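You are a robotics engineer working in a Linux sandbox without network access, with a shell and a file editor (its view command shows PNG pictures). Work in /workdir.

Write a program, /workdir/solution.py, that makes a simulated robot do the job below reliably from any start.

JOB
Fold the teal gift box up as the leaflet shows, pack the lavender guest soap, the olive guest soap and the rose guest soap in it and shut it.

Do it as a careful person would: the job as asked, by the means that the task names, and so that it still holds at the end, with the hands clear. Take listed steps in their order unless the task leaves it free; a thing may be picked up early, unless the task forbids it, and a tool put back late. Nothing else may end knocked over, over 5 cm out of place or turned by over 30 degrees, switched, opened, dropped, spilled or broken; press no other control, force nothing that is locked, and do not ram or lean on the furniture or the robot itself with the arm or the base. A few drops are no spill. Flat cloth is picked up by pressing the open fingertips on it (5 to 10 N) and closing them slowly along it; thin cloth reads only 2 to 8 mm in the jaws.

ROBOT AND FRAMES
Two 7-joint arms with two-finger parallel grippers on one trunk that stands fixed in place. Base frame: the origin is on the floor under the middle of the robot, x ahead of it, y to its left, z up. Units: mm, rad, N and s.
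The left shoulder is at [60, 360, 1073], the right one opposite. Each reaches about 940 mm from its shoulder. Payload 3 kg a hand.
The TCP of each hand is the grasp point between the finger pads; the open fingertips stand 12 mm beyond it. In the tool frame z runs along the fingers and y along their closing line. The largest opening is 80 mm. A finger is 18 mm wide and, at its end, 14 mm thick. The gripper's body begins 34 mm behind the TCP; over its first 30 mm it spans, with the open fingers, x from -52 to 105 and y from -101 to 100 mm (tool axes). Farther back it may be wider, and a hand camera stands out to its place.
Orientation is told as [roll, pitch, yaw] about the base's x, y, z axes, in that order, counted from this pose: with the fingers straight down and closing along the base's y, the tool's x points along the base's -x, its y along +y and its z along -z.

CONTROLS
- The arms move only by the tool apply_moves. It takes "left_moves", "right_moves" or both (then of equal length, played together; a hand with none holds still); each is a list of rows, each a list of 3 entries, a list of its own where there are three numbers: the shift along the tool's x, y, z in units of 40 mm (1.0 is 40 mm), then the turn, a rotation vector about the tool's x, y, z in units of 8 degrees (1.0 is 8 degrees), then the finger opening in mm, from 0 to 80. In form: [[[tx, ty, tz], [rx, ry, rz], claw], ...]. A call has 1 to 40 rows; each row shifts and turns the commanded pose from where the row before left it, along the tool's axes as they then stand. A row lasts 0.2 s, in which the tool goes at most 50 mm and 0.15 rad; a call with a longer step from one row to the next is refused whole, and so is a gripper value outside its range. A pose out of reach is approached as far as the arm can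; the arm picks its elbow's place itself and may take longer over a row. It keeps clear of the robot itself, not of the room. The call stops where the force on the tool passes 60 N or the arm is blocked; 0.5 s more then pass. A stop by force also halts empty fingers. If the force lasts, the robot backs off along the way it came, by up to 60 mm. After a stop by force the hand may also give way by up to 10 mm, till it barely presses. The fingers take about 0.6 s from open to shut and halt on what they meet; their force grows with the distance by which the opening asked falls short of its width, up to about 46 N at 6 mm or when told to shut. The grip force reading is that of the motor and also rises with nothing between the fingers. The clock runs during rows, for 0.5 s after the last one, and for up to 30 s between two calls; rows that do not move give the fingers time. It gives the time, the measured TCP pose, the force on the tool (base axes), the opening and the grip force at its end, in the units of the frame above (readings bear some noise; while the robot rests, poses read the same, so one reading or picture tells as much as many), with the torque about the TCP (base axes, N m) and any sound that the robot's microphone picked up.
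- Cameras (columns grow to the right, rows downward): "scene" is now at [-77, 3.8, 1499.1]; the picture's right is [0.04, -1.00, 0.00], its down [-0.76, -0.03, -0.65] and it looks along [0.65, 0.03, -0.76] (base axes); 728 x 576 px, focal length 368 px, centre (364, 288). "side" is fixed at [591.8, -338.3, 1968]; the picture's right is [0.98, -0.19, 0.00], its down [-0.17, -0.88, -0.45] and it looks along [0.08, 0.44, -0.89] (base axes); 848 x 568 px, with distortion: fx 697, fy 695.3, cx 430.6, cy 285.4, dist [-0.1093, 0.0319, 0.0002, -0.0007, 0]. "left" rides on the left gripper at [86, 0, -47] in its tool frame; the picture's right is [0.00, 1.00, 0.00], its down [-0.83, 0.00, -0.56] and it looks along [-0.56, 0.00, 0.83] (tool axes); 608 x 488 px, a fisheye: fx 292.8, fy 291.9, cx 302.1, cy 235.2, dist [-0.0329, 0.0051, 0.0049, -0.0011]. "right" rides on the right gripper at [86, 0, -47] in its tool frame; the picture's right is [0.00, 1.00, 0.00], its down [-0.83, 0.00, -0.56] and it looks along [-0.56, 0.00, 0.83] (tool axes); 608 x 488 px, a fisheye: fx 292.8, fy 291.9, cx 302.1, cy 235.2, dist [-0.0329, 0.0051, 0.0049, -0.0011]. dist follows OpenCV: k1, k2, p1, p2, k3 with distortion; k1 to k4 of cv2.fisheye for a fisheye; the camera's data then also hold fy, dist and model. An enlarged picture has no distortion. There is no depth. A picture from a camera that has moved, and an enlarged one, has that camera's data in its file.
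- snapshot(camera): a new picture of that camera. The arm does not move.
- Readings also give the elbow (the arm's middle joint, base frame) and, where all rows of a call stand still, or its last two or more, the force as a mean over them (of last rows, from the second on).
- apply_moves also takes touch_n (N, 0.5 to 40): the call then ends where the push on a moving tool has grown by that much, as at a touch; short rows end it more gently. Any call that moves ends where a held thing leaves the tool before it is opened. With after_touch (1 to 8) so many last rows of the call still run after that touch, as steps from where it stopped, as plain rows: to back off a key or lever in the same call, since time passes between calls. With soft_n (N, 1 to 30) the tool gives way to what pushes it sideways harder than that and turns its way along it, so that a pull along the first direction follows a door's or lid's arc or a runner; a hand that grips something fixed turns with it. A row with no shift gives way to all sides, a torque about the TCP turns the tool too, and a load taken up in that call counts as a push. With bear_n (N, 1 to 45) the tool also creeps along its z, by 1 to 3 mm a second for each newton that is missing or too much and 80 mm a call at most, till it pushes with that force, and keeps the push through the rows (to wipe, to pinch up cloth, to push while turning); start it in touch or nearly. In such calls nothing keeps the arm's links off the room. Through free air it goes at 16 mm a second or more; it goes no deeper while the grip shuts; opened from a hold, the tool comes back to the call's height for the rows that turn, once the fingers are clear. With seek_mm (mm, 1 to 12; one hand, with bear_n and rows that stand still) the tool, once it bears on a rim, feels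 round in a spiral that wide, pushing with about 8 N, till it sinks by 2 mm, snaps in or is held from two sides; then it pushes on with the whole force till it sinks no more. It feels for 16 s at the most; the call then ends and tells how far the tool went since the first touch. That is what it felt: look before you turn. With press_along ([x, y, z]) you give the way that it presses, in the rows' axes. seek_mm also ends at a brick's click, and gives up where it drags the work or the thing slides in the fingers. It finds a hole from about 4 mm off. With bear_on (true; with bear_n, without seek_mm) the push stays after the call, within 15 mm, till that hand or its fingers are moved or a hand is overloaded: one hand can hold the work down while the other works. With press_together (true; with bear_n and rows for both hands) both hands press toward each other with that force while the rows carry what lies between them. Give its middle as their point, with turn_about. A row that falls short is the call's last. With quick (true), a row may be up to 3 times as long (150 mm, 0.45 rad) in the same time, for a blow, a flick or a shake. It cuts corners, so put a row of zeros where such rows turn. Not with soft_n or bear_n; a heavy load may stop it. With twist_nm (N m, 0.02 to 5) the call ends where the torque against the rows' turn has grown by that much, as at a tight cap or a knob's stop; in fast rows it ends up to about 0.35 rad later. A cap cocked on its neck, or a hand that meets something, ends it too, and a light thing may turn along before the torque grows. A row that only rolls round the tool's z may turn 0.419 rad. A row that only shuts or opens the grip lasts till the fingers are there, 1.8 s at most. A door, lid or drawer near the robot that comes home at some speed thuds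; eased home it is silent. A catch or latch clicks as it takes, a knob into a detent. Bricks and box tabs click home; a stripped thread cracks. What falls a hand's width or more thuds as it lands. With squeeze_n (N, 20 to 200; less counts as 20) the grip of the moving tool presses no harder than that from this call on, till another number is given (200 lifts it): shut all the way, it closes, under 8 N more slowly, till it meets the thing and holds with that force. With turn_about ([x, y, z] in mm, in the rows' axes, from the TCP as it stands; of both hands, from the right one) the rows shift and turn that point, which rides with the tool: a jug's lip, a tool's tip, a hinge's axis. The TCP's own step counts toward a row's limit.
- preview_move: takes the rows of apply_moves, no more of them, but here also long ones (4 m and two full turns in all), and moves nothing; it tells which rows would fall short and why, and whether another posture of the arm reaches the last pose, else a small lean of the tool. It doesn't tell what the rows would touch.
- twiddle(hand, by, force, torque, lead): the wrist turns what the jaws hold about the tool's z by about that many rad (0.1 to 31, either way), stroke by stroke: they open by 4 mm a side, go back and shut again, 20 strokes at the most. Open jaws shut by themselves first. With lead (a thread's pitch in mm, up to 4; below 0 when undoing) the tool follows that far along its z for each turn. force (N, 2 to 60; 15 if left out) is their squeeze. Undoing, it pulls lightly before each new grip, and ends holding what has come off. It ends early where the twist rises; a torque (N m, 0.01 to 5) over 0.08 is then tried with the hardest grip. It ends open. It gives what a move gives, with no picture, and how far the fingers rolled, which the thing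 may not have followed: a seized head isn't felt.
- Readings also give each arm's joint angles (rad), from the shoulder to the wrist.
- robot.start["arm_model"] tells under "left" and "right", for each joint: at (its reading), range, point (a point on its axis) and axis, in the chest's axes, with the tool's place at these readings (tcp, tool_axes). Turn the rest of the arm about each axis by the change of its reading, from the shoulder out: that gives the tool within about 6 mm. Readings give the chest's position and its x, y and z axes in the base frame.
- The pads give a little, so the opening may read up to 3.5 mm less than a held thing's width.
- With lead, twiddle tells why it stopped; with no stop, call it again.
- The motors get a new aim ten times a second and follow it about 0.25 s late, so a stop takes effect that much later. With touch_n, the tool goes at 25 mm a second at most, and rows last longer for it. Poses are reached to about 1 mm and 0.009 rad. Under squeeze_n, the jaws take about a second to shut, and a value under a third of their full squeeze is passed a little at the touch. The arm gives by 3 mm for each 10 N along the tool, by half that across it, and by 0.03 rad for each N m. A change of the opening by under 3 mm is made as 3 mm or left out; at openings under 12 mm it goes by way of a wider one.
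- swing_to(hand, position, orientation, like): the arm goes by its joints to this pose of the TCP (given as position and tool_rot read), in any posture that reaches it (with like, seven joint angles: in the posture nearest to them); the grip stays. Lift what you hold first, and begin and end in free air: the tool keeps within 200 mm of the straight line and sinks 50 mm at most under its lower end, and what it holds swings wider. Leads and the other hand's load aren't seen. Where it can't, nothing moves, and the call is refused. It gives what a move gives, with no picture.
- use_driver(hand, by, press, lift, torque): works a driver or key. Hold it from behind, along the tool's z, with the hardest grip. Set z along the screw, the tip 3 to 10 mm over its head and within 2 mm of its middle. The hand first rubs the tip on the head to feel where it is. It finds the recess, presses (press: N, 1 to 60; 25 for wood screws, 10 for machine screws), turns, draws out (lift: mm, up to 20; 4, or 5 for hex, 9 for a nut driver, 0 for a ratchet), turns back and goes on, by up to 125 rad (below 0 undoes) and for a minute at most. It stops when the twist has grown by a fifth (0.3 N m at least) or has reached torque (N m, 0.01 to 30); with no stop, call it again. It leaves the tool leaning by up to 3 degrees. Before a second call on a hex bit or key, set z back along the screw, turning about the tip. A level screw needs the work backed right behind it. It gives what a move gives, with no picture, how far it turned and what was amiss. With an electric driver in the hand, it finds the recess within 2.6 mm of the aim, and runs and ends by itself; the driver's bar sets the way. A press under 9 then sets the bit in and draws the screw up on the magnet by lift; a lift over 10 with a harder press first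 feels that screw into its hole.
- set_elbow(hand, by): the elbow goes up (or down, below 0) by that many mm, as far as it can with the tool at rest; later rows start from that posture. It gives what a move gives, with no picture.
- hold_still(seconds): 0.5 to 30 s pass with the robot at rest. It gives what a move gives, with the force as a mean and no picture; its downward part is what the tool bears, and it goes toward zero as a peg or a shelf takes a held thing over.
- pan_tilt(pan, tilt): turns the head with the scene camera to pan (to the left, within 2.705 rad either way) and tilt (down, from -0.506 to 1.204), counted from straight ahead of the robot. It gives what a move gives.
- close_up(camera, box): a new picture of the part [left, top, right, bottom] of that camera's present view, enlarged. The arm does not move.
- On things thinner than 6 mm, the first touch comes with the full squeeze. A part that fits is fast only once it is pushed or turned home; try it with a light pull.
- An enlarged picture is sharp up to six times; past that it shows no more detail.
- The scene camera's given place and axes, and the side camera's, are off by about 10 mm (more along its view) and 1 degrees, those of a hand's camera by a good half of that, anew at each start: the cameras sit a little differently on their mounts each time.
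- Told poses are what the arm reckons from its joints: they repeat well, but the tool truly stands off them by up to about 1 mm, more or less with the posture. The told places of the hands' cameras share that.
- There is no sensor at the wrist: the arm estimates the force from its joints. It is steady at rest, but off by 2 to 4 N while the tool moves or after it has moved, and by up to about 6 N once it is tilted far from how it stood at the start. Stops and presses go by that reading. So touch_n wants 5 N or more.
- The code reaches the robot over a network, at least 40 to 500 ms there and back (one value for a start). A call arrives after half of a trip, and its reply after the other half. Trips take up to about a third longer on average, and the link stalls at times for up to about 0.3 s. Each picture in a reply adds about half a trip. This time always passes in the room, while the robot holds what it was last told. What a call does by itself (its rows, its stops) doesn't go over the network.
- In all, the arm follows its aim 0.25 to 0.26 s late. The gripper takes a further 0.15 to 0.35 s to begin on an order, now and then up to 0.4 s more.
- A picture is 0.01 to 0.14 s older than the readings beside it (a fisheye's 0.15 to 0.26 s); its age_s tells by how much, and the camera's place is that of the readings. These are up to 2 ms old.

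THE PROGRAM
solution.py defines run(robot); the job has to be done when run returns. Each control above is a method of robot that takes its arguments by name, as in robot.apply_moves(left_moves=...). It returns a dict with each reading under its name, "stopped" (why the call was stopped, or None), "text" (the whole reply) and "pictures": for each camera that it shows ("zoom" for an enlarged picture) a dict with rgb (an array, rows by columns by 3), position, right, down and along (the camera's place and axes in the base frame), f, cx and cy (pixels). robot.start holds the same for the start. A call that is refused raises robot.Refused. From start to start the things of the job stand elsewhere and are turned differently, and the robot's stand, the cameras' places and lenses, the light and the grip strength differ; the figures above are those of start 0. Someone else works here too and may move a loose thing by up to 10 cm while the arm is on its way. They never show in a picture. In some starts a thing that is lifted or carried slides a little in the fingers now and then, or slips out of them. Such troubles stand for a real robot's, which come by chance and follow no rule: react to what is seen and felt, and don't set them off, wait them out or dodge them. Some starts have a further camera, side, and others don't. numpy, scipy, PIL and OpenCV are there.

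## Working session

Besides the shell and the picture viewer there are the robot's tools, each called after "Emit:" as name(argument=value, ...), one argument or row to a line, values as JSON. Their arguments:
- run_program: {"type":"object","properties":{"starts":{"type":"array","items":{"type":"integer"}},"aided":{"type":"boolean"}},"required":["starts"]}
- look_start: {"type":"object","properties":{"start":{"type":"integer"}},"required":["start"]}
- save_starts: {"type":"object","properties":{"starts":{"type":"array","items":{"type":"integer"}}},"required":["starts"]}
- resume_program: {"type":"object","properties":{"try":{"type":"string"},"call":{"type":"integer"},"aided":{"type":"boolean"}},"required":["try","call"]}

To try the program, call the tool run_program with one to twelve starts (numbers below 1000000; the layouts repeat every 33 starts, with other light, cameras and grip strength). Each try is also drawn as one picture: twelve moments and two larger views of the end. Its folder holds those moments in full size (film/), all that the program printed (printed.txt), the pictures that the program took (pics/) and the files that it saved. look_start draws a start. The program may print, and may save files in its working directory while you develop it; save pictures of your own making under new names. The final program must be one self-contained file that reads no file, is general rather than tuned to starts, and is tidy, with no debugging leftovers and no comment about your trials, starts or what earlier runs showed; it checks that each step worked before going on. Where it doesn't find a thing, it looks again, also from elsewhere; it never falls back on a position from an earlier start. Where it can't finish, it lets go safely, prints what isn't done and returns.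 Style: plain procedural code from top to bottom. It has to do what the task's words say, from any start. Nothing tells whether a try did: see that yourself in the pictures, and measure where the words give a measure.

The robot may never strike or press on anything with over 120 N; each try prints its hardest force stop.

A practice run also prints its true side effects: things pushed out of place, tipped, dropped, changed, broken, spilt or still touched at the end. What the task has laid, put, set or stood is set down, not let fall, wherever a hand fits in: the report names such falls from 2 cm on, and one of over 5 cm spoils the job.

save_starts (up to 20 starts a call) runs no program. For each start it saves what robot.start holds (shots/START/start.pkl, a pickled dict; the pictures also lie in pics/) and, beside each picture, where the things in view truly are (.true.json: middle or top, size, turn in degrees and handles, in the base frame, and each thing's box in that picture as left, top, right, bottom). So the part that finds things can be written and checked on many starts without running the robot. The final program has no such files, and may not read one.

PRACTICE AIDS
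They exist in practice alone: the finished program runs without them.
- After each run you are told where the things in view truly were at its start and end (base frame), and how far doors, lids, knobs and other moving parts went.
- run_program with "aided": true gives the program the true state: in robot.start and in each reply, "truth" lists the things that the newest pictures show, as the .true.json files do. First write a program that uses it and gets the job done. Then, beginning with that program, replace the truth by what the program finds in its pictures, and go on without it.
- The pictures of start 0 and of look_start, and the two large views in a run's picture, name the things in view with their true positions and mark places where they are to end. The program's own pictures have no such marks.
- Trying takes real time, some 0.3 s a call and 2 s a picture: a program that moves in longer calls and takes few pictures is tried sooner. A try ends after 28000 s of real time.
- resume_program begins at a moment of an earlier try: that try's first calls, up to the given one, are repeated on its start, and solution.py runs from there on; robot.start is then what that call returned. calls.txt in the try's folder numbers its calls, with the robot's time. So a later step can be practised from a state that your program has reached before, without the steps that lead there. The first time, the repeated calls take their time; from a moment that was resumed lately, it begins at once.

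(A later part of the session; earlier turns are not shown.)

Emit:
run_program(
  starts=[1087,1066,1067,1068,1069,1070,1071,1072,1073,1074,1075,1076],
)

```text
start 1087: the program ran to its end; ended at 1073 s after 489 calls; force stops 0; side effects: none; picture: runs/115_start1087/film.png
truly, at the start (base frame, mm): teal gift box middle [480.0, 136.0, 746.0], turned -99.0 degrees; lavender guest soap middle [604.0, -171.0, 765.0], turned 110.0 degrees; teal gift box inside top [482.0, 136.0, 747.0], turned -99.0 degrees; olive guest soap middle [535.0, -192.0, 765.0], turned 107.0 degrees; rose guest soap middle [466.0, -213.0, 765.0], turned 104.0 degrees; teal gift box lid middle [644.0, 110.0, 746.0], turned to -0.0 degrees (shut 90.0, open 0.0); teal gift box back wall middle [565.0, 123.0, 746.0], turned to -0.0 degrees (shut 90.0, open 0.0); teal gift box lid flap middle [719.0, 99.0, 746.0], turned to 0.0 degrees (shut 90.0, open 0.0); teal gift box left lid wing middle [664.0, 218.0, 746.0], turned to 0.0 degrees (shut 90.0, open 0.0); teal gift box right lid wing middle [630.0, 2.0, 746.0], turned to 0.0 degrees (shut 90.0, open 0.0); teal gift box left back ear middle [583.0, 242.0, 746.0], turned to 0.0 degrees (shut 90.0, open 0.0); teal gift box right back ear middle [546.0, 4.0, 746.0], turned to 0.0 degrees (shut 90.0, open 0.0); soap drying board middle [535.0, -192.0, 749.0], turned 107.0 degrees; teal gift box left side middle [499.0, 256.0, 746.0], turned to 0.0 degrees (shut 90.0, open 0.0); hand towel middle [527.0, -481.0, 1177.0], its own corners [[406.0, -482.0, 1049.0], [644.0, -493.0, 1051.0], [643.0, -470.0, 1059.0], [409.0, -471.0, 1060.0]], 6% lying open; teal gift box right side middle [461.0, 17.0, 746.0], turned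 to 0.0 degrees (shut 90.0, open 0.0)
truly, at the end (base frame, mm): teal gift box middle [562.0, 97.0, 746.0], turned 4.0 degrees; lavender guest soap middle [604.0, 106.0, 758.0], turned 93.0 degrees; teal gift box inside top [562.0, 98.0, 747.0], turned 4.0 degrees; olive guest soap middle [562.0, 104.0, 758.0], turned 93.0 degrees; rose guest soap middle [523.0, 101.0, 758.0], turned 93.0 degrees; hand towel middle [527.0, -481.0, 1177.0], its own corners [[406.0, -482.0, 1049.0], [644.0, -493.0, 1051.0], [643.0, -470.0, 1059.0], [409.0, -471.0, 1060.0]], 6% lying open; soap drying board middle [535.0, -192.0, 749.0], turned 107.0 degrees
truly, parts that move: teal gift box lid turns from 90 (shut) to 0 (open) degrees: -0 at the start, -0.4 to 95.7 on the way, 95.7 at the end; teal gift box back wall turns from 90 (shut) to 0 (open) degrees: -0 at the start, -0.6 to 90.5 on the way, 87.6 at the end; teal gift box lid flap turns from 90 (shut) to 0 (open) degrees: 0 at the start, 0 to 112.5 on the way, 83.9 at the end; teal gift box left lid wing turns from 90 (shut) to 0 (open) degrees: 0 at the start, 0 to 159.5 on the way, 93.1 at the end; teal gift box right lid wing turns from 90 (shut) to 0 (open) degrees: 0 at the start, 0 to 161.4 on the way, 94.1 at the end; teal gift box left back ear turns from 90 (shut) to 0 (open) degrees: 0 at the start, -0.6 to 150.4 on the way, 89.4 at the end; teal gift box right back ear turns from 90 (shut) to 0 (open) degrees: 0 at the start, 0 to 151.2 on the way, 89.4 at the end; teal gift box left side turns from 90 (shut) to 0 (open) degrees: 0 at the start, 0 to 134.5 on the way, 89.8 at the end
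The box is folded, packed and shut.

start 1066: the program ran to its end; ended at 1202 s after 539 calls; force stops 0; side effects: none; picture: runs/115_start1066/film.png
truly, at the start (base frame, mm): teal gift box middle [583.0, 199.0, 743.0], turned -34.0 degrees; lavender guest soap middle [587.0, -118.0, 762.0], turned 143.0 degrees; teal gift box inside top [584.0, 200.0, 744.0], turned -34.0 degrees; olive guest soap middle [540.0, -173.0, 762.0], turned 140.0 degrees; rose guest soap middle [493.0, -228.0, 762.0], turned 137.0 degrees; soap drying board middle [540.0, -173.0, 746.0], turned 140.0 degrees; teal gift box left side middle [482.0, 265.0, 743.0], turned to 0.0 degrees (shut 90.0, open 0.0); teal gift box left back ear middle [530.0, 336.0, 743.0], turned to 0.0 degrees (shut 90.0, open 0.0); hand towel middle [604.0, -461.0, 1174.0], its own corners [[485.0, -479.0, 1046.0], [723.0, -458.0, 1048.0], [718.0, -436.0, 1056.0], [487.0, -468.0, 1057.0]], 6% lying open; teal gift box left front ear middle [434.0, 192.0, 743.0], turned to -0.0 degrees (shut 90.0, open 0.0); teal gift box back wall middle [630.0, 270.0, 743.0], turned to -0.0 degrees (shut 90.0, open 0.0); teal gift box front wall middle [536.0, 127.0, 743.0], turned to -0.0 degrees (shut 90.0, open 0.0); teal gift box left lid wing middle [585.0, 400.0, 743.0], turned to 0.0 degrees (shut 90.0, open 0.0); teal gift box wall top middle [521.0, 104.0, 743.0], turned to -0.0 degrees (shut 90.0, open 0.0); teal gift box inner wall middle [506.0, 82.0, 743.0], turned to -0.0 degrees (shut 90.0, open 0.0); teal gift box lid middle [675.0, 337.0, 743.0], turned to -0.0 degrees (shut 90.0, open 0.0)
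truly, at the end (base frame, mm): teal gift box middle [535.0, 125.0, 743.0], turned 9.0 degrees; lavender guest soap middle [574.0, 139.0, 755.0], turned 99.0 degrees; teal gift box inside top [535.0, 127.0, 744.0], turned 9.0 degrees; olive guest soap middle [532.0, 132.0, 755.0], turned 98.0 degrees; rose guest soap middle [491.0, 125.0, 755.0], turned 99.0 degrees; hand towel middle [604.0, -461.0, 1174.0], its own corners [[485.0, -479.0, 1046.0], [723.0, -458.0, 1048.0], [718.0, -436.0, 1056.0], [487.0, -468.0, 1057.0]], 6% lying open; soap drying board middle [540.0, -173.0, 746.0], turned 140.0 degrees; teal gift box left back ear middle [457.0, 172.0, 767.0], turned to 89.4 degrees (shut 90.0, open 0.0); small yellow t-shirt middle [655.0, 628.0, 771.0], its own corners (two of the hem, then the upper outer ends) [[603.0, 605.0, 743.0], [608.0, 669.0, 742.0], [625.0, 720.0, 742.0], [701.0, 615.0, 742.0]], the middle of its top edge [637.0, 677.0, 774.0], 21% lying open
truly, parts that move: teal gift box left side turns from 90 (shut) to 0 (open) degrees: 0 at the start, 0 to 133.8 on the way, 89.8 at the end; teal gift box left back ear turns from 90 (shut) to 0 (open) degrees: 0 at the start, 0 to 148.2 on the way, 89.4 at the end; teal gift box left front ear turns from 90 (shut) to 0 (open) degrees: -0 at the start, -0 to 129 on the way, 89.6 at the end; teal gift box back wall turns from 90 (shut) to 0 (open) degrees: -0 at the start, -0.6 to 90.5 on the way, 87.6 at the end; teal gift box front wall turns from 90 (shut) to 0 (open) degrees: -0 at the start, -0 to 91.7 on the way, 89.4 at the end; teal gift box left lid wing turns from 90 (shut) to 0 (open) degrees: 0 at the start, 0 to 159.5 on the way, 93 at the end; teal gift box wall top turns from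 90 (shut) to 0 (open) degrees: -0 at the start, -0 to 97.8 on the way, 92.1 at the end; teal gift box inner wall turns from 90 (shut) to 0 (open) degrees: -0 at the start, -0 to 101.9 on the way, 87 at the end
fold_flap: the flap did not stay folded
The box is folded, packed and shut.

start 1067: the program ran to its end; ended at 1359 s after 568 calls; force stops 0; side effects: none; picture: runs/115_start1067/film.png
truly, at the start (base frame, mm): teal gift box middle [645.0, 329.0, 739.0], turned 47.0 degrees; lavender guest soap middle [659.0, -68.0, 758.0], turned -55.0 degrees; teal gift box inside top [643.0, 330.0, 741.0], turned 47.0 degrees; olive guest soap middle [720.0, -30.0, 758.0], turned -58.0 degrees; rose guest soap middle [781.0, 9.0, 758.0], turned -61.0 degrees; teal gift box left back ear middle [500.0, 298.0, 739.0], turned to 0.0 degrees (shut 90.0, open 0.0); teal gift box left lid wing middle [446.0, 363.0, 739.0], turned to 0.0 degrees (shut 90.0, open 0.0); hand towel middle [687.0, -355.0, 1171.0], its own corners [[568.0, -373.0, 1043.0], [805.0, -351.0, 1044.0], [800.0, -328.0, 1053.0], [569.0, -362.0, 1054.0]], 6% lying open; teal gift box left side middle [563.0, 240.0, 739.0], turned to 0.0 degrees (shut 90.0, open 0.0); teal gift box back wall middle [582.0, 387.0, 739.0], turned to -0.0 degrees (shut 90.0, open 0.0); teal gift box lid middle [522.0, 441.0, 739.0], turned to -0.0 degrees (shut 90.0, open 0.0); teal gift box left front ear middle [627.0, 181.0, 739.0], turned to -0.0 degrees (shut 90.0, open 0.0); teal gift box lid flap middle [467.0, 493.0, 739.0], turned to 0.0 degrees (shut 90.0, open 0.0); soap drying board middle [720.0, -30.0, 743.0], turned -58.0 degrees; teal gift box front wall middle [708.0, 270.0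, 739.0], turned to -0.0 degrees (shut 90.0, open 0.0); teal gift box right lid wing middle [595.0, 524.0, 739.0], turned to 0.0 degrees (shut 90.0, open 0.0)
truly, at the end (base frame, mm): teal gift box middle [562.0, 144.0, 739.0], turned 4.0 degrees; lavender guest soap middle [601.0, 153.0, 751.0], turned -87.0 degrees; teal gift box inside top [562.0, 145.0, 741.0], turned 4.0 degrees; olive guest soap middle [559.0, 151.0, 751.0], turned -87.0 degrees; rose guest soap middle [518.0, 151.0, 751.0], turned 93.0 degrees; hand towel middle [687.0, -355.0, 1171.0], its own corners [[568.0, -373.0, 1043.0], [805.0, -351.0, 1044.0], [800.0, -328.0, 1053.0], [569.0, -362.0, 1054.0]], 6% lying open; teal gift box left back ear middle [488.0, 197.0, 763.0], turned to 89.4 degrees (shut 90.0, open 0.0)
truly, parts that move: teal gift box left back ear turns from 90 (shut) to 0 (open) degrees: 0 at the start, 0 to 149.3 on the way, 89.4 at the end; teal gift box left lid wing turns from 90 (shut) to 0 (open) degrees: 0 at the start, 0 to 160.2 on the way, 93.5 at the end; teal gift box left side turns from 90 (shut) to 0 (open) degrees: 0 at the start, 0 to 134 on the way, 89.8 at the end; teal gift box back wall turns from 90 (shut) to 0 (open) degrees: -0 at the start, -0.6 to 90.5 on the way, 87.6 at the end; teal gift box lid turns from 90 (shut) to 0 (open) degrees: -0 at the start, -0.2 to 95.4 on the way, 95.4 at the end; teal gift box left front ear turns from 90 (shut) to 0 (open) degrees: -0 at the start, -0 to 128.6 on the way, 89.6 at the end; teal gift box lid flap turns from 90 (shut) to 0 (open) degrees: 0 at the start, 0 to 114.7 on the way, 84.2 at the end; teal gift box front wall turns from 90 (shut) to 0 (open) degrees: -0 at the start, -0 to 90.5 on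 the way, 89.4 at the end
The box is folded, packed and shut.

start 1068: the program ran to its end; ended at 1188 s after 557 calls; force stops 0; side effects: none; picture: runs/115_start1068/film.png
truly, at the start (base frame, mm): teal gift box middle [657.0, 175.0, 745.0], turned 16.0 degrees; lavender guest soap middle [870.0, -111.0, 764.0], turned 108.0 degrees; teal gift box inside top [656.0, 176.0, 747.0], turned 16.0 degrees; olive guest soap middle [801.0, -130.0, 764.0], turned 105.0 degrees; rose guest soap middle [731.0, -148.0, 764.0], turned 102.0 degrees; hand towel middle [653.0, -415.0, 1177.0], its own corners [[532.0, -415.0, 1049.0], [770.0, -429.0, 1051.0], [768.0, -405.0, 1059.0], [535.0, -404.0, 1060.0]], 6% lying open; teal gift box back wall middle [634.0, 257.0, 745.0], turned to -0.0 degrees (shut 90.0, open 0.0); teal gift box left side middle [540.0, 142.0, 745.0], turned to 0.0 degrees (shut 90.0, open 0.0); teal gift box left back ear middle [518.0, 224.0, 745.0], turned to 0.0 degrees (shut 90.0, open 0.0); teal gift box front wall middle [680.0, 92.0, 745.0], turned to -0.0 degrees (shut 90.0, open 0.0); teal gift box left front ear middle [564.0, 58.0, 745.0], turned to -0.0 degrees (shut 90.0, open 0.0); teal gift box wall top middle [687.0, 65.0, 745.0], turned to -0.0 degrees (shut 90.0, open 0.0); teal gift box lid middle [612.0, 335.0, 745.0], turned to -0.0 degrees (shut 90.0, open 0.0); teal gift box left lid wing middle [506.0, 308.0, 745.0], turned to 0.0 degrees (shut 90.0, open 0.0); teal gift box right side middle [773.0, 207.0, 745.0], turned to 0.0 degrees (shut 90.0, open 0.0); teal gift box inner wall middle [694.0, 40.0, 745.0], turned to -0.0 degrees (shut 90.0, open 0.0)
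truly, at the end (base frame, mm): teal gift box middle [598.0, 82.0, 745.0], turned -5.0 degrees; lavender guest soap middle [643.0, 84.0, 757.0], turned -96.0 degrees; teal gift box inside top [599.0, 84.0, 747.0], turned -5.0 degrees; olive guest soap middle [601.0, 88.0, 757.0], turned 83.0 degrees; rose guest soap middle [559.0, 93.0, 757.0], turned 83.0 degrees; hand towel middle [653.0, -415.0, 1177.0], its own corners [[532.0, -415.0, 1049.0], [770.0, -429.0, 1051.0], [768.0, -405.0, 1059.0], [535.0, -404.0, 1060.0]], 6% lying open
truly, parts that move: teal gift box back wall turns from 90 (shut) to 0 (open) degrees: -0 at the start, -0.6 to 90.5 on the way, 87.6 at the end; teal gift box left side turns from 90 (shut) to 0 (open) degrees: 0 at the start, 0 to 134.3 on the way, 89.7 at the end; teal gift box left back ear turns from 90 (shut) to 0 (open) degrees: 0 at the start, -0.3 to 148 on the way, 89.4 at the end; teal gift box front wall turns from 90 (shut) to 0 (open) degrees: -0 at the start, -0 to 90.6 on the way, 89.4 at the end; teal gift box left front ear turns from 90 (shut) to 0 (open) degrees: -0 at the start, -0.3 to 128.9 on the way, 89.6 at the end; teal gift box wall top turns from 90 (shut) to 0 (open) degrees: -0 at the start, -0.9 to 97.5 on the way, 91.6 at the end; teal gift box lid turns from 90 (shut) to 0 (open) degrees: -0 at the start, -0.5 to 95.4 on the way, 95.4 at the end; teal gift box left lid wing turns from 90 (shut) to 0 (open) degrees: 0 at the start, 0 to 161.7 on the way, 92.9 at the end
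The box is folded, packed and shut.

start 1069: the program ran to its end; ended at 1101 s after 536 calls; force stops 1, the hardest at 60 N; side effects: none; picture: runs/115_start1069/film.png
truly, at the start (base frame, mm): teal gift box middle [626.0, 175.0, 743.0], turned -83.0 degrees; lavender guest soap middle [749.0, -143.0, 762.0], turned -19.0 degrees; teal gift box inside top [628.0, 175.0, 744.0], turned -83.0 degrees; olive guest soap middle [776.0, -77.0, 762.0], turned -22.0 degrees; rose guest soap middle [803.0, -10.0, 762.0], turned -25.0 degrees; teal gift box left side middle [612.0, 295.0, 743.0], turned to 0.0 degrees (shut 90.0, open 0.0); teal gift box left front ear middle [525.0, 284.0, 743.0], turned to -0.0 degrees (shut 90.0, open 0.0); hand towel middle [724.0, -410.0, 1174.0], its own corners [[604.0, -426.0, 1046.0], [842.0, -408.0, 1048.0], [837.0, -385.0, 1056.0], [606.0, -415.0, 1057.0]], 6% lying open; teal gift box left back ear middle [697.0, 305.0, 743.0], turned to 0.0 degrees (shut 90.0, open 0.0); teal gift box front wall middle [541.0, 165.0, 743.0], turned to -0.0 degrees (shut 90.0, open 0.0); teal gift box wall top middle [514.0, 162.0, 743.0], turned to -0.0 degrees (shut 90.0, open 0.0); teal gift box inner wall middle [487.0, 159.0, 743.0], turned to -0.0 degrees (shut 90.0, open 0.0); teal gift box back wall middle [711.0, 185.0, 743.0], turned to -0.0 degrees (shut 90.0, open 0.0); teal gift box left lid wing middle [781.0, 304.0, 743.0], turned to 0.0 degrees (shut 90.0, open 0.0); teal gift box lid middle [791.0, 195.0, 743.0], turned to -0.0 degrees (shut 90.0, open 0.0); teal gift box right side middle [640.0, 55.0, 743.0], turned to 0.0 degrees (shut 90.0, open 0.0)
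truly, at the end (base frame, mm): teal gift box middle [599.0, 97.0, 743.0], turned 4.0 degrees; lavender guest soap middle [639.0, 109.0, 755.0], turned -87.0 degrees; teal gift box inside top [599.0, 99.0, 744.0], turned 4.0 degrees; olive guest soap middle [594.0, 103.0, 755.0], turned -85.0 degrees; rose guest soap middle [553.0, 105.0, 755.0], turned -88.0 degrees; hand towel middle [724.0, -410.0, 1174.0], its own corners [[604.0, -426.0, 1046.0], [842.0, -408.0, 1048.0], [837.0, -385.0, 1056.0], [606.0, -415.0, 1057.0]], 6% lying open
truly, parts that move: teal gift box left side turns from 90 (shut) to 0 (open) degrees: 0 at the start, 0 to 133.6 on the way, 89.7 at the end; teal gift box left front ear turns from 90 (shut) to 0 (open) degrees: -0 at the start, -0 to 128.1 on the way, 89.6 at the end; teal gift box left back ear turns from 90 (shut) to 0 (open) degrees: 0 at the start, 0 to 150.8 on the way, 89.4 at the end; teal gift box front wall turns from 90 (shut) to 0 (open) degrees: -0 at the start, -0 to 90.5 on the way, 89.4 at the end; teal gift box wall top turns from 90 (shut) to 0 (open) degrees: -0 at the start, -0.7 to 98.2 on the way, 91.2 at the end; teal gift box inner wall turns from 90 (shut) to 0 (open) degrees: -0 at the start, -1 to 110.7 on the way, 88 at the end; teal gift box back wall turns from 90 (shut) to 0 (open) degrees: -0 at the start, -0.5 to 90.5 on the way, 87.6 at the end; teal gift box left lid wing turns from 90 (shut) to 0 (open) degrees: 0 at the start, 0 to 160.7 on the way, 93 at the end
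The box is folded, packed and shut.

start 1070: the program ran to its end; ended at 1078 s after 526 calls; force stops 0; side effects: none; picture: runs/115_start1070/film.png
truly, at the start (base frame, mm): teal gift box middle [600.0, -25.0, 742.0], turned -34.0 degrees; lavender guest soap middle [562.0, -360.0, 761.0], turned -68.0 degrees; teal gift box inside top [601.0, -23.0, 744.0], turned -34.0 degrees; olive guest soap middle [630.0, -336.0, 761.0], turned -71.0 degrees; rose guest soap middle [698.0, -313.0, 761.0], turned -74.0 degrees; teal gift box left side middle [500.0, 42.0, 742.0], turned to 0.0 degrees (shut 90.0, open 0.0); teal gift box left front ear middle [452.0, -31.0, 742.0], turned to -0.0 degrees (shut 90.0, open 0.0); teal gift box left back ear middle [547.0, 113.0, 742.0], turned to 0.0 degrees (shut 90.0, open 0.0); teal gift box front wall middle [553.0, -96.0, 742.0], turned to -0.0 degrees (shut 90.0, open 0.0); teal gift box back wall middle [648.0, 47.0, 742.0], turned to -0.0 degrees (shut 90.0, open 0.0); hand towel middle [512.0, -666.0, 1173.0], its own corners [[393.0, -646.0, 1045.0], [626.0, -698.0, 1047.0], [628.0, -675.0, 1055.0], [398.0, -636.0, 1057.0]], 6% lying open; teal gift box wall top middle [538.0, -119.0, 742.0], turned to -0.0 degrees (shut 90.0, open 0.0); teal gift box inner wall middle [523.0, -141.0, 742.0], turned to -0.0 degrees (shut 90.0, open 0.0); teal gift box left lid wing middle [603.0, 177.0, 742.0], turned to 0.0 degrees (shut 90.0, open 0.0); teal gift box lid middle [692.0, 114.0, 742.0], turned to -0.0 degrees (shut 90.0, open 0.0); soap drying board middle [630.0, -336.0, 746.0], turned -71.0 degrees
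truly, at the end (base frame, mm): teal gift box middle [620.0, -17.0, 742.0], turned -1.0 degrees; lavender guest soap middle [662.0, -11.0, 754.0], turned -92.0 degrees; teal gift box inside top [620.0, -15.0, 744.0], turned -1.0 degrees; olive guest soap middle [622.0, -9.0, 754.0], turned -92.0 degrees; rose guest soap middle [579.0, -7.0, 754.0], turned -93.0 degrees; hand towel middle [512.0, -666.0, 1173.0], its own corners [[393.0, -646.0, 1045.0], [626.0, -698.0, 1047.0], [628.0, -675.0, 1055.0], [398.0, -636.0, 1057.0]], 6% lying open; teal gift box left front ear middle [551.0, -74.0, 766.0], turned to 89.6 degrees (shut 90.0, open 0.0)
truly, parts that move: teal gift box left side turns from 90 (shut) to 0 (open) degrees: 0 at the start, 0 to 133.3 on the way, 89.8 at the end; teal gift box left front ear turns from 90 (shut) to 0 (open) degrees: -0 at the start, -0 to 128.8 on the way, 89.6 at the end; teal gift box left back ear turns from 90 (shut) to 0 (open) degrees: 0 at the start, 0 to 149.8 on the way, 89.4 at the end; teal gift box front wall turns from 90 (shut) to 0 (open) degrees: -0 at the start, -0 to 90.5 on the way, 89.4 at the end; teal gift box back wall turns from 90 (shut) to 0 (open) degrees: -0 at the start, -0.7 to 90.5 on the way, 87.6 at the end; teal gift box wall top turns from 90 (shut) to 0 (open) degrees: -0 at the start, -0 to 97.6 on the way, 92 at the end; teal gift box inner wall turns from 90 (shut) to 0 (open) degrees: -0 at the start, -0 to 112 on the way, 87.2 at the end; teal gift box left lid wing turns from 90 (shut) to 0 (open) degrees: 0 at the start, 0 to 159.3 on the way, 92.5 at the end
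pack_soap: the right hand did not get where it was sent (stopped in row 4 (right hand): the held thing left the tool; the commanded pose is now the measured one)
The box is folded, packed and shut.

start 1071: the program ran to its end; ended at 1132 s after 513 calls; force stops 0; side effects: none; picture: runs/115_start1071/film.png
truly, at the start (base frame, mm): teal gift box middle [561.0, 67.0, 746.0], turned -127.0 degrees; lavender guest soap middle [518.0, -186.0, 765.0], turned -147.0 degrees; teal gift box inside top [562.0, 66.0, 747.0], turned -127.0 degrees; olive guest soap middle [554.0, -249.0, 765.0], turned -150.0 degrees; rose guest soap middle [590.0, -311.0, 765.0], turned -153.0 degrees; hand towel middle [523.0, -535.0, 1177.0], its own corners [[403.0, -521.0, 1049.0], [638.0, -562.0, 1051.0], [639.0, -539.0, 1059.0], [408.0, -511.0, 1060.0]], 6% lying open; teal gift box left side middle [634.0, 163.0, 746.0], turned to 0.0 degrees (shut 90.0, open 0.0); teal gift box left back ear middle [702.0, 111.0, 746.0], turned to 0.0 degrees (shut 90.0, open 0.0); teal gift box left front ear middle [565.0, 216.0, 746.0], turned to -0.0 degrees (shut 90.0, open 0.0); teal gift box back wall middle [629.0, 15.0, 746.0], turned to -0.0 degrees (shut 90.0, open 0.0); teal gift box front wall middle [493.0, 119.0, 746.0], turned to -0.0 degrees (shut 90.0, open 0.0); teal gift box wall top middle [471.0, 136.0, 746.0], turned to -0.0 degrees (shut 90.0, open 0.0); teal gift box left lid wing middle [762.0, 51.0, 746.0], turned to 0.0 degrees (shut 90.0, open 0.0); teal gift box inner wall middle [450.0, 152.0, 746.0], turned to -0.0 degrees (shut 90.0, open 0.0); teal gift box lid middle [693.0, -34.0, 746.0], turned to -0.0 degrees (shut 90.0,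 open 0.0); soap drying board middle [554.0, -249.0, 749.0], turned -150.0 degrees
truly, at the end (base frame, mm): teal gift box middle [593.0, 64.0, 746.0], turned -1.0 degrees; lavender guest soap middle [633.0, 69.0, 758.0], turned 89.0 degrees; teal gift box inside top [593.0, 65.0, 747.0], turned -1.0 degrees; olive guest soap middle [590.0, 70.0, 758.0], turned 88.0 degrees; rose guest soap middle [549.0, 72.0, 758.0], turned 87.0 degrees; hand towel middle [523.0, -535.0, 1177.0], its own corners [[403.0, -521.0, 1049.0], [638.0, -562.0, 1051.0], [639.0, -539.0, 1059.0], [408.0, -511.0, 1060.0]], 6% lying open; soap drying board middle [554.0, -249.0, 749.0], turned -150.0 degrees
truly, parts that move: teal gift box left side turns from 90 (shut) to 0 (open) degrees: 0 at the start, 0 to 133.7 on the way, 89.7 at the end; teal gift box left back ear turns from 90 (shut) to 0 (open) degrees: 0 at the start, 0 to 149 on the way, 89.5 at the end; teal gift box left front ear turns from 90 (shut) to 0 (open) degrees: -0 at the start, -0 to 128.9 on the way, 89.6 at the end; teal gift box back wall turns from 90 (shut) to 0 (open) degrees: -0 at the start, -0.6 to 90.5 on the way, 87.5 at the end; teal gift box front wall turns from 90 (shut) to 0 (open) degrees: -0 at the start, -0 to 90.6 on the way, 89.4 at the end; teal gift box wall top turns from 90 (shut) to 0 (open) degrees: -0 at the start, -0 to 95.5 on the way, 91.4 at the end; teal gift box left lid wing turns from 90 (shut) to 0 (open) degrees: 0 at the start, 0 to 160.4 on the way, 92.8 at the end; teal gift box inner wall turns from 90 (shut) to 0 (open) degrees: -0 at the start, -0 to 112.9 on the way, 87.8 at the end
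The box is folded, packed and shut.

start 1072: the program ran to its end; ended at 1355 s after 604 calls; force stops 0; side effects: none; picture: runs/115_start1072/film.png
truly, at the start (base frame, mm): teal gift box middle [551.0, 91.0, 745.0], turned 106.0 degrees; lavender guest soap middle [546.0, -267.0, 764.0], turned 70.0 degrees; teal gift box inside top [550.0, 91.0, 746.0], turned 106.0 degrees; olive guest soap middle [480.0, -239.0, 764.0], turned 67.0 degrees; rose guest soap middle [414.0, -211.0, 764.0], turned 64.0 degrees; hand towel middle [443.0, -577.0, 1176.0], its own corners [[325.0, -554.0, 1048.0], [556.0, -613.0, 1050.0], [559.0, -590.0, 1058.0], [330.0, -544.0, 1059.0]], 6% lying open; teal gift box front wall middle [634.0, 115.0, 745.0], turned to -0.0 degrees (shut 90.0, open 0.0); teal gift box wall top middle [660.0, 123.0, 745.0], turned to 0.0 degrees (shut 90.0, open 0.0); teal gift box inner wall middle [686.0, 130.0, 745.0], turned to 0.0 degrees (shut 90.0, open 0.0); teal gift box right front ear middle [602.0, 231.0, 745.0], turned to -0.0 degrees (shut 90.0, open 0.0); teal gift box right side middle [518.0, 207.0, 745.0], turned to 0.0 degrees (shut 90.0, open 0.0); teal gift box left front ear middle [669.0, 0.0, 745.0], turned to -0.0 degrees (shut 90.0, open 0.0); soap drying board middle [480.0, -239.0, 748.0], turned 67.0 degrees; teal gift box back wall middle [469.0, 68.0, 745.0], turned to -0.0 degrees (shut 90.0, open 0.0); teal gift box left side middle [585.0, -25.0, 745.0], turned to -0.0 degrees (shut 90.0, open 0.0); teal gift box right back ear middle [436.0, 184.0, 745.0], turned to 0.0 degrees (shut 90.0, open 0.0)
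truly, at the end (base frame, mm): teal gift box middle [601.0, 35.0, 745.0], turned 4.0 degrees; lavender guest soap middle [642.0, 46.0, 757.0], turned 93.0 degrees; teal gift box inside top [601.0, 37.0, 746.0], turned 4.0 degrees; olive guest soap middle [599.0, 43.0, 757.0], turned 94.0 degrees; rose guest soap middle [558.0, 40.0, 757.0], turned -86.0 degrees; hand towel middle [443.0, -577.0, 1176.0], its own corners [[325.0, -554.0, 1048.0], [556.0, -613.0, 1050.0], [559.0, -590.0, 1058.0], [330.0, -544.0, 1059.0]], 6% lying open; soap drying board middle [480.0, -239.0, 748.0], turned 67.0 degrees
truly, parts that move: teal gift box front wall turns from 90 (shut) to 0 (open) degrees: -0 at the start, -0 to 90.5 on the way, 89.4 at the end; teal gift box wall top turns from 90 (shut) to 0 (open) degrees: 0 at the start, 0 to 97.3 on the way, 91.7 at the end; teal gift box inner wall turns from 90 (shut) to 0 (open) degrees: 0 at the start, 0 to 111.3 on the way, 87.5 at the end; teal gift box right front ear turns from 90 (shut) to 0 (open) degrees: -0 at the start, -1.9 to 129.4 on the way, 89.6 at the end; teal gift box right side turns from 90 (shut) to 0 (open) degrees: 0 at the start, 0 to 135.3 on the way, 89.8 at the end; teal gift box left front ear turns from 90 (shut) to 0 (open) degrees: -0 at the start, -1.2 to 128.2 on the way, 89.6 at the end; teal gift box back wall turns from 90 (shut) to 0 (open) degrees: -0 at the start, -0.5 to 90.5 on the way, 87.6 at the end; teal gift box left side turns from 90 (shut) to 0 (open) degrees: -0 at the start, -0 to 134.9 on the way, 89.8 at the end
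pack_soap: the fingers did not get down beside the lavender soap
pack_soap: the fingers did not get down beside the lavender soap
The box is folded, packed and shut.

start 1073: the program ran to its end; ended at 1151 s after 643 calls; force stops 0; side effects: none; picture: runs/115_start1073/film.png
truly, at the start (base frame, mm): teal gift box middle [552.0, 159.0, 736.0], turned 18.0 degrees; lavender guest soap middle [504.0, -148.0, 755.0], turned -73.0 degrees; teal gift box inside top [552.0, 161.0, 737.0], turned 18.0 degrees; olive guest soap middle [574.0, -131.0, 755.0], turned -76.0 degrees; rose guest soap middle [644.0, -114.0, 755.0], turned -79.0 degrees; hand towel middle [587.0, -412.0, 1167.0], its own corners [[468.0, -430.0, 1039.0], [706.0, -409.0, 1041.0], [701.0, -386.0, 1049.0], [470.0, -419.0, 1050.0]], 6% lying open; teal gift box back wall middle [527.0, 241.0, 736.0], turned to -0.0 degrees (shut 90.0, open 0.0); teal gift box right back ear middle [642.0, 277.0, 736.0], turned to 0.0 degrees (shut 90.0, open 0.0); teal gift box right side middle [667.0, 195.0, 736.0], turned to 0.0 degrees (shut 90.0, open 0.0); teal gift box lid middle [502.0, 318.0, 736.0], turned to -0.0 degrees (shut 90.0, open 0.0); soap drying board middle [574.0, -131.0, 739.0], turned -76.0 degrees; teal gift box front wall middle [578.0, 77.0, 736.0], turned to -0.0 degrees (shut 90.0, open 0.0); teal gift box right lid wing middle [606.0, 353.0, 736.0], turned to 0.0 degrees (shut 90.0, open 0.0); teal gift box right front ear middle [694.0, 112.0, 736.0], turned to -0.0 degrees (shut 90.0, open 0.0); teal gift box wall top middle [587.0, 51.0, 736.0], turned to -0.0 degrees (shut 90.0, open 0.0); teal gift box left back ear middle [412.0, 204.0, 736.0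], turned to 0.0 degrees (shut 90.0, open 0.0)
truly, at the end (base frame, mm): teal gift box middle [500.0, 162.0, 736.0], turned 10.0 degrees; lavender guest soap middle [525.0, -127.0, 755.0], turned -71.0 degrees; teal gift box inside top [500.0, 163.0, 737.0], turned 10.0 degrees; olive guest soap middle [574.0, -131.0, 755.0], turned -76.0 degrees; rose guest soap middle [644.0, -114.0, 755.0], turned -79.0 degrees; soap drying board middle [574.0, -131.0, 739.0], turned -76.0 degrees; teal gift box lid flap middle [468.0, 339.0, 859.0], turned to 62.9 degrees (shut 90.0, open 0.0); teal gift box right front ear middle [577.0, 116.0, 760.0], turned to 89.6 degrees (shut 90.0, open 0.0); teal gift box wall top middle [510.0, 104.0, 784.0], turned to 90.9 degrees (shut 90.0, open 0.0); teal gift box front wall middle [511.0, 101.0, 760.0], turned to 89.4 degrees (shut 90.0, open 0.0); teal gift box inner wall middle [510.0, 108.0, 760.0], turned to 88.2 degrees (shut 90.0, open 0.0); teal gift box left front ear middle [444.0, 92.0, 760.0], turned to 89.6 degrees (shut 90.0, open 0.0); teal gift box left lid wing middle [387.0, 276.0, 819.0], turned to 93.6 degrees (shut 90.0, open 0.0); teal gift box right side middle [595.0, 179.0, 760.0], turned to 89.3 degrees (shut 90.0, open 0.0); teal gift box lid middle [475.0, 301.0, 803.0], turned to -0.1 degrees (shut 90.0, open 0.0); teal gift box right lid wing middle [566.0, 308.0, 819.0], turned to 93.2 degrees (shut 90.0, open 0.0)
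truly, parts that move: teal gift box back wall turns from 90 (shut) to 0 (open) degrees: -0 at the start, -0.5 to 90.4 on the way, 40.2 at the end; teal gift box right back ear turns from 90 (shut) to 0 (open) degrees: 0 at the start, 0 to 150.7 on the way, 87.2 at the end; teal gift box right side turns from 90 (shut) to 0 (open) degrees: 0 at the start, 0 to 134 on the way, 89.3 at the end; teal gift box lid turns from 90 (shut) to 0 (open) degrees: -0 at the start, -0.5 to 0.7 on the way, -0.1 at the end; teal gift box front wall turns from 90 (shut) to 0 (open) degrees: -0 at the start, -0 to 94.7 on the way, 89.4 at the end; teal gift box right lid wing turns from 90 (shut) to 0 (open) degrees: 0 at the start, 0 to 159.3 on the way, 93.2 at the end; teal gift box right front ear turns from 90 (shut) to 0 (open) degrees: -0 at the start, -0 to 133.7 on the way, 89.6 at the end; teal gift box wall top turns from 90 (shut) to 0 (open) degrees: -0 at the start, -0 to 97.9 on the way, 90.9 at the end
pack_soap: the fingers did not get the lavender soap
pack_soap: the lavender soap is not where it was seen
pack_soap: the lavender soap is not where it was seen
pack_soap: the lavender soap is not where it was seen
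pack_soap: the lavender soap is not where it was seen
pack_soap: the lavender soap is not where it was seen
Not done: packing the lavender soap, packing the olive soap, packing the rose soap, checking that all soaps are in, shutting the lid

start 1074: the program ran to its end; ended at 1178 s after 545 calls; force stops 0; side effects: none; picture: runs/115_start1074/film.png
truly, at the start (base frame, mm): teal gift box middle [519.0, 292.0, 750.0], turned -7.0 degrees; lavender guest soap middle [468.0, -38.0, 769.0], turned -84.0 degrees; teal gift box inside top [520.0, 294.0, 751.0], turned -7.0 degrees; olive guest soap middle [540.0, -35.0, 769.0], turned -87.0 degrees; rose guest soap middle [612.0, -31.0, 769.0], turned -90.0 degrees; teal gift box left back ear middle [410.0, 392.0, 750.0], turned to 0.0 degrees (shut 90.0, open 0.0); teal gift box back wall middle [530.0, 378.0, 750.0], turned to -0.0 degrees (shut 90.0, open 0.0); teal gift box left lid wing middle [431.0, 474.0, 750.0], turned to 0.0 degrees (shut 90.0, open 0.0); teal gift box left side middle [400.0, 307.0, 750.0], turned to 0.0 degrees (shut 90.0, open 0.0); teal gift box lid middle [539.0, 458.0, 750.0], turned to -0.0 degrees (shut 90.0, open 0.0); teal gift box lid flap middle [549.0, 533.0, 750.0], turned to 0.0 degrees (shut 90.0, open 0.0); teal gift box left front ear middle [389.0, 220.0, 750.0], turned to -0.0 degrees (shut 90.0, open 0.0); soap drying board middle [540.0, -35.0, 753.0], turned -87.0 degrees; teal gift box front wall middle [509.0, 207.0, 750.0], turned to -0.0 degrees (shut 90.0, open 0.0); teal gift box right back ear middle [649.0, 362.0, 750.0], turned to 0.0 degrees (shut 90.0, open 0.0); teal gift box right lid wing middle [649.0, 447.0, 750.0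], turned to 0.0 degrees (shut 90.0, open 0.0)
truly, at the end (base frame, mm): teal gift box middle [480.0, 205.0, 750.0], turned 14.0 degrees; lavender guest soap middle [517.0, 222.0, 762.0], turned -76.0 degrees; teal gift box inside top [479.0, 207.0, 751.0], turned 14.0 degrees; olive guest soap middle [476.0, 212.0, 762.0], turned -76.0 degrees; rose guest soap middle [437.0, 201.0, 762.0], turned -77.0 degrees; hand towel middle [694.0, -367.0, 1181.0], its own corners [[577.0, -400.0, 1053.0], [810.0, -348.0, 1055.0], [802.0, -326.0, 1063.0], [577.0, -389.0, 1064.0]], 6% lying open; teal gift box left back ear middle [398.0, 245.0, 774.0], turned to 89.4 degrees (shut 90.0, open 0.0); teal gift box back wall middle [464.0, 266.0, 774.0], turned to 87.6 degrees (shut 90.0, open 0.0); teal gift box right back ear middle [533.0, 279.0, 774.0], turned to 89.4 degrees (shut 90.0, open 0.0); teal gift box lid middle [478.0, 212.0, 795.0], turned to 95.3 degrees (shut 90.0, open 0.0); teal gift box left lid wing middle [390.0, 188.0, 777.0], turned to 93.0 degrees (shut 90.0, open 0.0); teal gift box left side middle [386.0, 181.0, 774.0], turned to 89.8 degrees (shut 90.0, open 0.0); teal gift box right lid wing middle [566.0, 233.0, 777.0], turned to 93.2 degrees (shut 90.0, open 0.0); teal gift box right side middle [573.0, 229.0, 774.0], turned to 89.8 degrees (shut 90.0, open 0.0); small yellow t-shirt middle [599.0, 719.0, 778.0], its own corners (two of the hem, then the upper outer ends) [[551.0, 690.0, 750.0], [547.0, 754.0, 750.0], [557.0, 807.0, 749.0], [646.0, 713.0, 749.0]], the middle of its top edge [575.0, 766.0, 781.0], 21% lying open; teal gift box wall top middle [494.0, 149.0, 798.0], turned to 91.1 degrees (shut 90.0, open 0.0)
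truly, parts that move: teal gift box left back ear turns from 90 (shut) to 0 (open) degrees: 0 at the start, 0 to 150.4 on the way, 89.4 at the end; teal gift box back wall turns from 90 (shut) to 0 (open) degrees: -0 at the start, -0.6 to 90.5 on the way, 87.6 at the end; teal gift box left lid wing turns from 90 (shut) to 0 (open) degrees: 0 at the start, -0.1 to 160.5 on the way, 93 at the end; teal gift box left side turns from 90 (shut) to 0 (open) degrees: 0 at the start, 0 to 133 on the way, 89.8 at the end; teal gift box lid turns from 90 (shut) to 0 (open) degrees: -0 at the start, -0.4 to 95.3 on the way, 95.3 at the end; teal gift box lid flap turns from 90 (shut) to 0 (open) degrees: 0 at the start, 0 to 116.2 on the way, 84.4 at the end; teal gift box left front ear turns from 90 (shut) to 0 (open) degrees: -0 at the start, -0 to 128.6 on the way, 89.6 at the end; teal gift box front wall turns from 90 (shut) to 0 (open) degrees: -0 at the start, -0 to 90.5 on the way, 89.4 at the end
The box is folded, packed and shut.

start 1075: the program ran to its end; ended at 1104 s after 549 calls; force stops 0; side effects: none; picture: runs/115_start1075/film.png
truly, at the start (base frame, mm): teal gift box middle [578.0, 254.0, 747.0], turned 20.0 degrees; lavender guest soap middle [659.0, -68.0, 766.0], turned -35.0 degrees; teal gift box inside top [578.0, 256.0, 748.0], turned 20.0 degrees; olive guest soap middle [703.0, -11.0, 766.0], turned -38.0 degrees; rose guest soap middle [747.0, 46.0, 766.0], turned -41.0 degrees; hand towel middle [744.0, -344.0, 1178.0], its own corners [[627.0, -376.0, 1050.0], [861.0, -327.0, 1052.0], [854.0, -305.0, 1060.0], [628.0, -364.0, 1061.0]], 6% lying open; teal gift box lid middle [523.0, 411.0, 747.0], turned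 to -0.0 degrees (shut 90.0, open 0.0); teal gift box back wall middle [550.0, 335.0, 747.0], turned to -0.0 degrees (shut 90.0, open 0.0); teal gift box lid flap middle [497.0, 482.0, 747.0], turned to 0.0 degrees (shut 90.0, open 0.0); teal gift box left lid wing middle [418.0, 377.0, 747.0], turned to 0.0 degrees (shut 90.0, open 0.0); teal gift box right lid wing middle [625.0, 450.0, 747.0], turned to 0.0 degrees (shut 90.0, open 0.0); teal gift box left back ear middle [436.0, 294.0, 747.0], turned to 0.0 degrees (shut 90.0, open 0.0); teal gift box right back ear middle [663.0, 375.0, 747.0], turned to 0.0 degrees (shut 90.0, open 0.0); soap drying board middle [703.0, -11.0, 750.0], turned -38.0 degrees; teal gift box left side middle [465.0, 214.0, 747.0], turned to 0.0 degrees (shut 90.0, open 0.0); teal gift box right side middle [692.0, 295.0, 747.0], turned to 0.0 degrees (shut 90.0, open 0.0)
truly, at the end (base frame, mm): teal gift box middle [550.0, 154.0, 747.0], turned 9.0 degrees; lavender guest soap middle [590.0, 169.0, 759.0], turned -81.0 degrees; teal gift box inside top [550.0, 156.0, 748.0], turned 9.0 degrees; olive guest soap middle [548.0, 162.0, 759.0], turned -82.0 degrees; rose guest soap middle [508.0, 155.0, 759.0], turned 99.0 degrees; hand towel middle [744.0, -344.0, 1178.0], its own corners [[627.0, -376.0, 1050.0], [861.0, -327.0, 1052.0], [854.0, -305.0, 1060.0], [628.0, -364.0, 1061.0]], 6% lying open; teal gift box left back ear middle [472.0, 201.0, 771.0], turned to 89.4 degrees (shut 90.0, open 0.0); teal gift box back wall middle [541.0, 216.0, 771.0], turned to 87.5 degrees (shut 90.0, open 0.0)
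truly, parts that move: teal gift box lid turns from 90 (shut) to 0 (open) degrees: -0 at the start, -0.6 to 95 on the way, 95 at the end; teal gift box back wall turns from 90 (shut) to 0 (open) degrees: -0 at the start, -0.6 to 90.5 on the way, 87.5 at the end; teal gift box lid flap turns from 90 (shut) to 0 (open) degrees: 0 at the start, 0 to 114.8 on the way, 84.6 at the end; teal gift box left lid wing turns from 90 (shut) to 0 (open) degrees: 0 at the start, 0 to 158.8 on the way, 91.8 at the end; teal gift box right lid wing turns from 90 (shut) to 0 (open) degrees: 0 at the start, 0 to 159.3 on the way, 91.9 at the end; teal gift box left back ear turns from 90 (shut) to 0 (open) degrees: 0 at the start, 0 to 149.1 on the way, 89.4 at the end; teal gift box right back ear turns from 90 (shut) to 0 (open) degrees: 0 at the start, 0 to 150.1 on the way, 89.4 at the end; teal gift box left side turns from 90 (shut) to 0 (open) degrees: 0 at the start, 0 to 133.3 on the way, 89.7 at the end
The box is folded, packed and shut.

start 1076: the program ran to its end; ended at 1076 s after 537 calls; force stops 0; side effects: none; picture: runs/115_start1076/film.png
truly, at the start (base frame, mm): teal gift box middle [657.0, 231.0, 742.0], turned -84.0 degrees; lavender guest soap middle [650.0, -64.0, 761.0], turned -83.0 degrees; teal gift box inside top [659.0, 231.0, 744.0], turned -84.0 degrees; olive guest soap middle [721.0, -59.0, 761.0], turned -86.0 degrees; rose guest soap middle [793.0, -54.0, 761.0], turned -89.0 degrees; hand towel middle [742.0, -385.0, 1174.0], its own corners [[623.0, -405.0, 1045.0], [860.0, -379.0, 1047.0], [855.0, -356.0, 1056.0], [625.0, -394.0, 1057.0]], 6% lying open; soap drying board middle [721.0, -59.0, 746.0],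 turned -86.0 degrees; teal gift box left front ear middle [557.0, 341.0, 742.0], turned to -0.0 degrees (shut 90.0, open 0.0); teal gift box left side middle [644.0, 351.0, 742.0], turned to 0.0 degrees (shut 90.0, open 0.0); teal gift box front wall middle [572.0, 221.0, 742.0], turned to -0.0 degrees (shut 90.0, open 0.0); teal gift box wall top middle [545.0, 218.0, 742.0], turned to -0.0 degrees (shut 90.0, open 0.0); teal gift box inner wall middle [518.0, 215.0, 742.0], turned to -0.0 degrees (shut 90.0, open 0.0); teal gift box left back ear middle [728.0, 360.0, 742.0], turned to 0.0 degrees (shut 90.0, open 0.0); teal gift box back wall middle [742.0, 241.0, 742.0], turned to -0.0 degrees (shut 90.0, open 0.0); teal gift box right front ear middle [584.0, 102.0, 742.0], turned to -0.0 degrees (shut 90.0, open 0.0); teal gift box right side middle [670.0, 111.0, 742.0], turned to 0.0 degrees (shut 90.0, open 0.0)
truly, at the end (base frame, mm): teal gift box middle [581.0, 145.0, 742.0], turned 4.0 degrees; lavender guest soap middle [621.0, 154.0, 754.0], turned 3.0 degrees; teal gift box inside top [581.0, 147.0, 744.0], turned 4.0 degrees; olive guest soap middle [568.0, 152.0, 754.0], turned -86.0 degrees; rose guest soap middle [528.0, 149.0, 754.0], turned 93.0 degrees; hand towel middle [742.0, -385.0, 1174.0], its own corners [[623.0, -405.0, 1045.0], [860.0, -379.0, 1047.0], [855.0, -356.0, 1056.0], [625.0, -394.0, 1057.0]], 6% lying open; teal gift box left back ear middle [508.0, 199.0, 766.0], turned to 89.5 degrees (shut 90.0, open 0.0)
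truly, parts that move: teal gift box left front ear turns from 90 (shut) to 0 (open) degrees: -0 at the start, -0 to 128.5 on the way, 89.6 at the end; teal gift box left side turns from 90 (shut) to 0 (open) degrees: 0 at the start, 0 to 132.8 on the way, 89.8 at the end; teal gift box front wall turns from 90 (shut) to 0 (open) degrees: -0 at the start, -0 to 90.5 on the way, 89.4 at the end; teal gift box wall top turns from 90 (shut) to 0 (open) degrees: -0 at the start, -1 to 98.2 on the way, 91.3 at the end; teal gift box inner wall turns from 90 (shut) to 0 (open) degrees: -0 at the start, -0.8 to 112.3 on the way, 87.9 at the end; teal gift box left back ear turns from 90 (shut) to 0 (open) degrees: 0 at the start, 0 to 149.5 on the way, 89.5 at the end; teal gift box back wall turns from 90 (shut) to 0 (open) degrees: -0 at the start, -0.6 to 90.5 on the way, 87.6 at the end; teal gift box right front ear turns from 90 (shut) to 0 (open) degrees: -0 at the start, -0 to 131.2 on the way, 89.6 at the end
pack_soap: the fingers did not get down beside the lavender soap
The box is folded, packed and shut.
```

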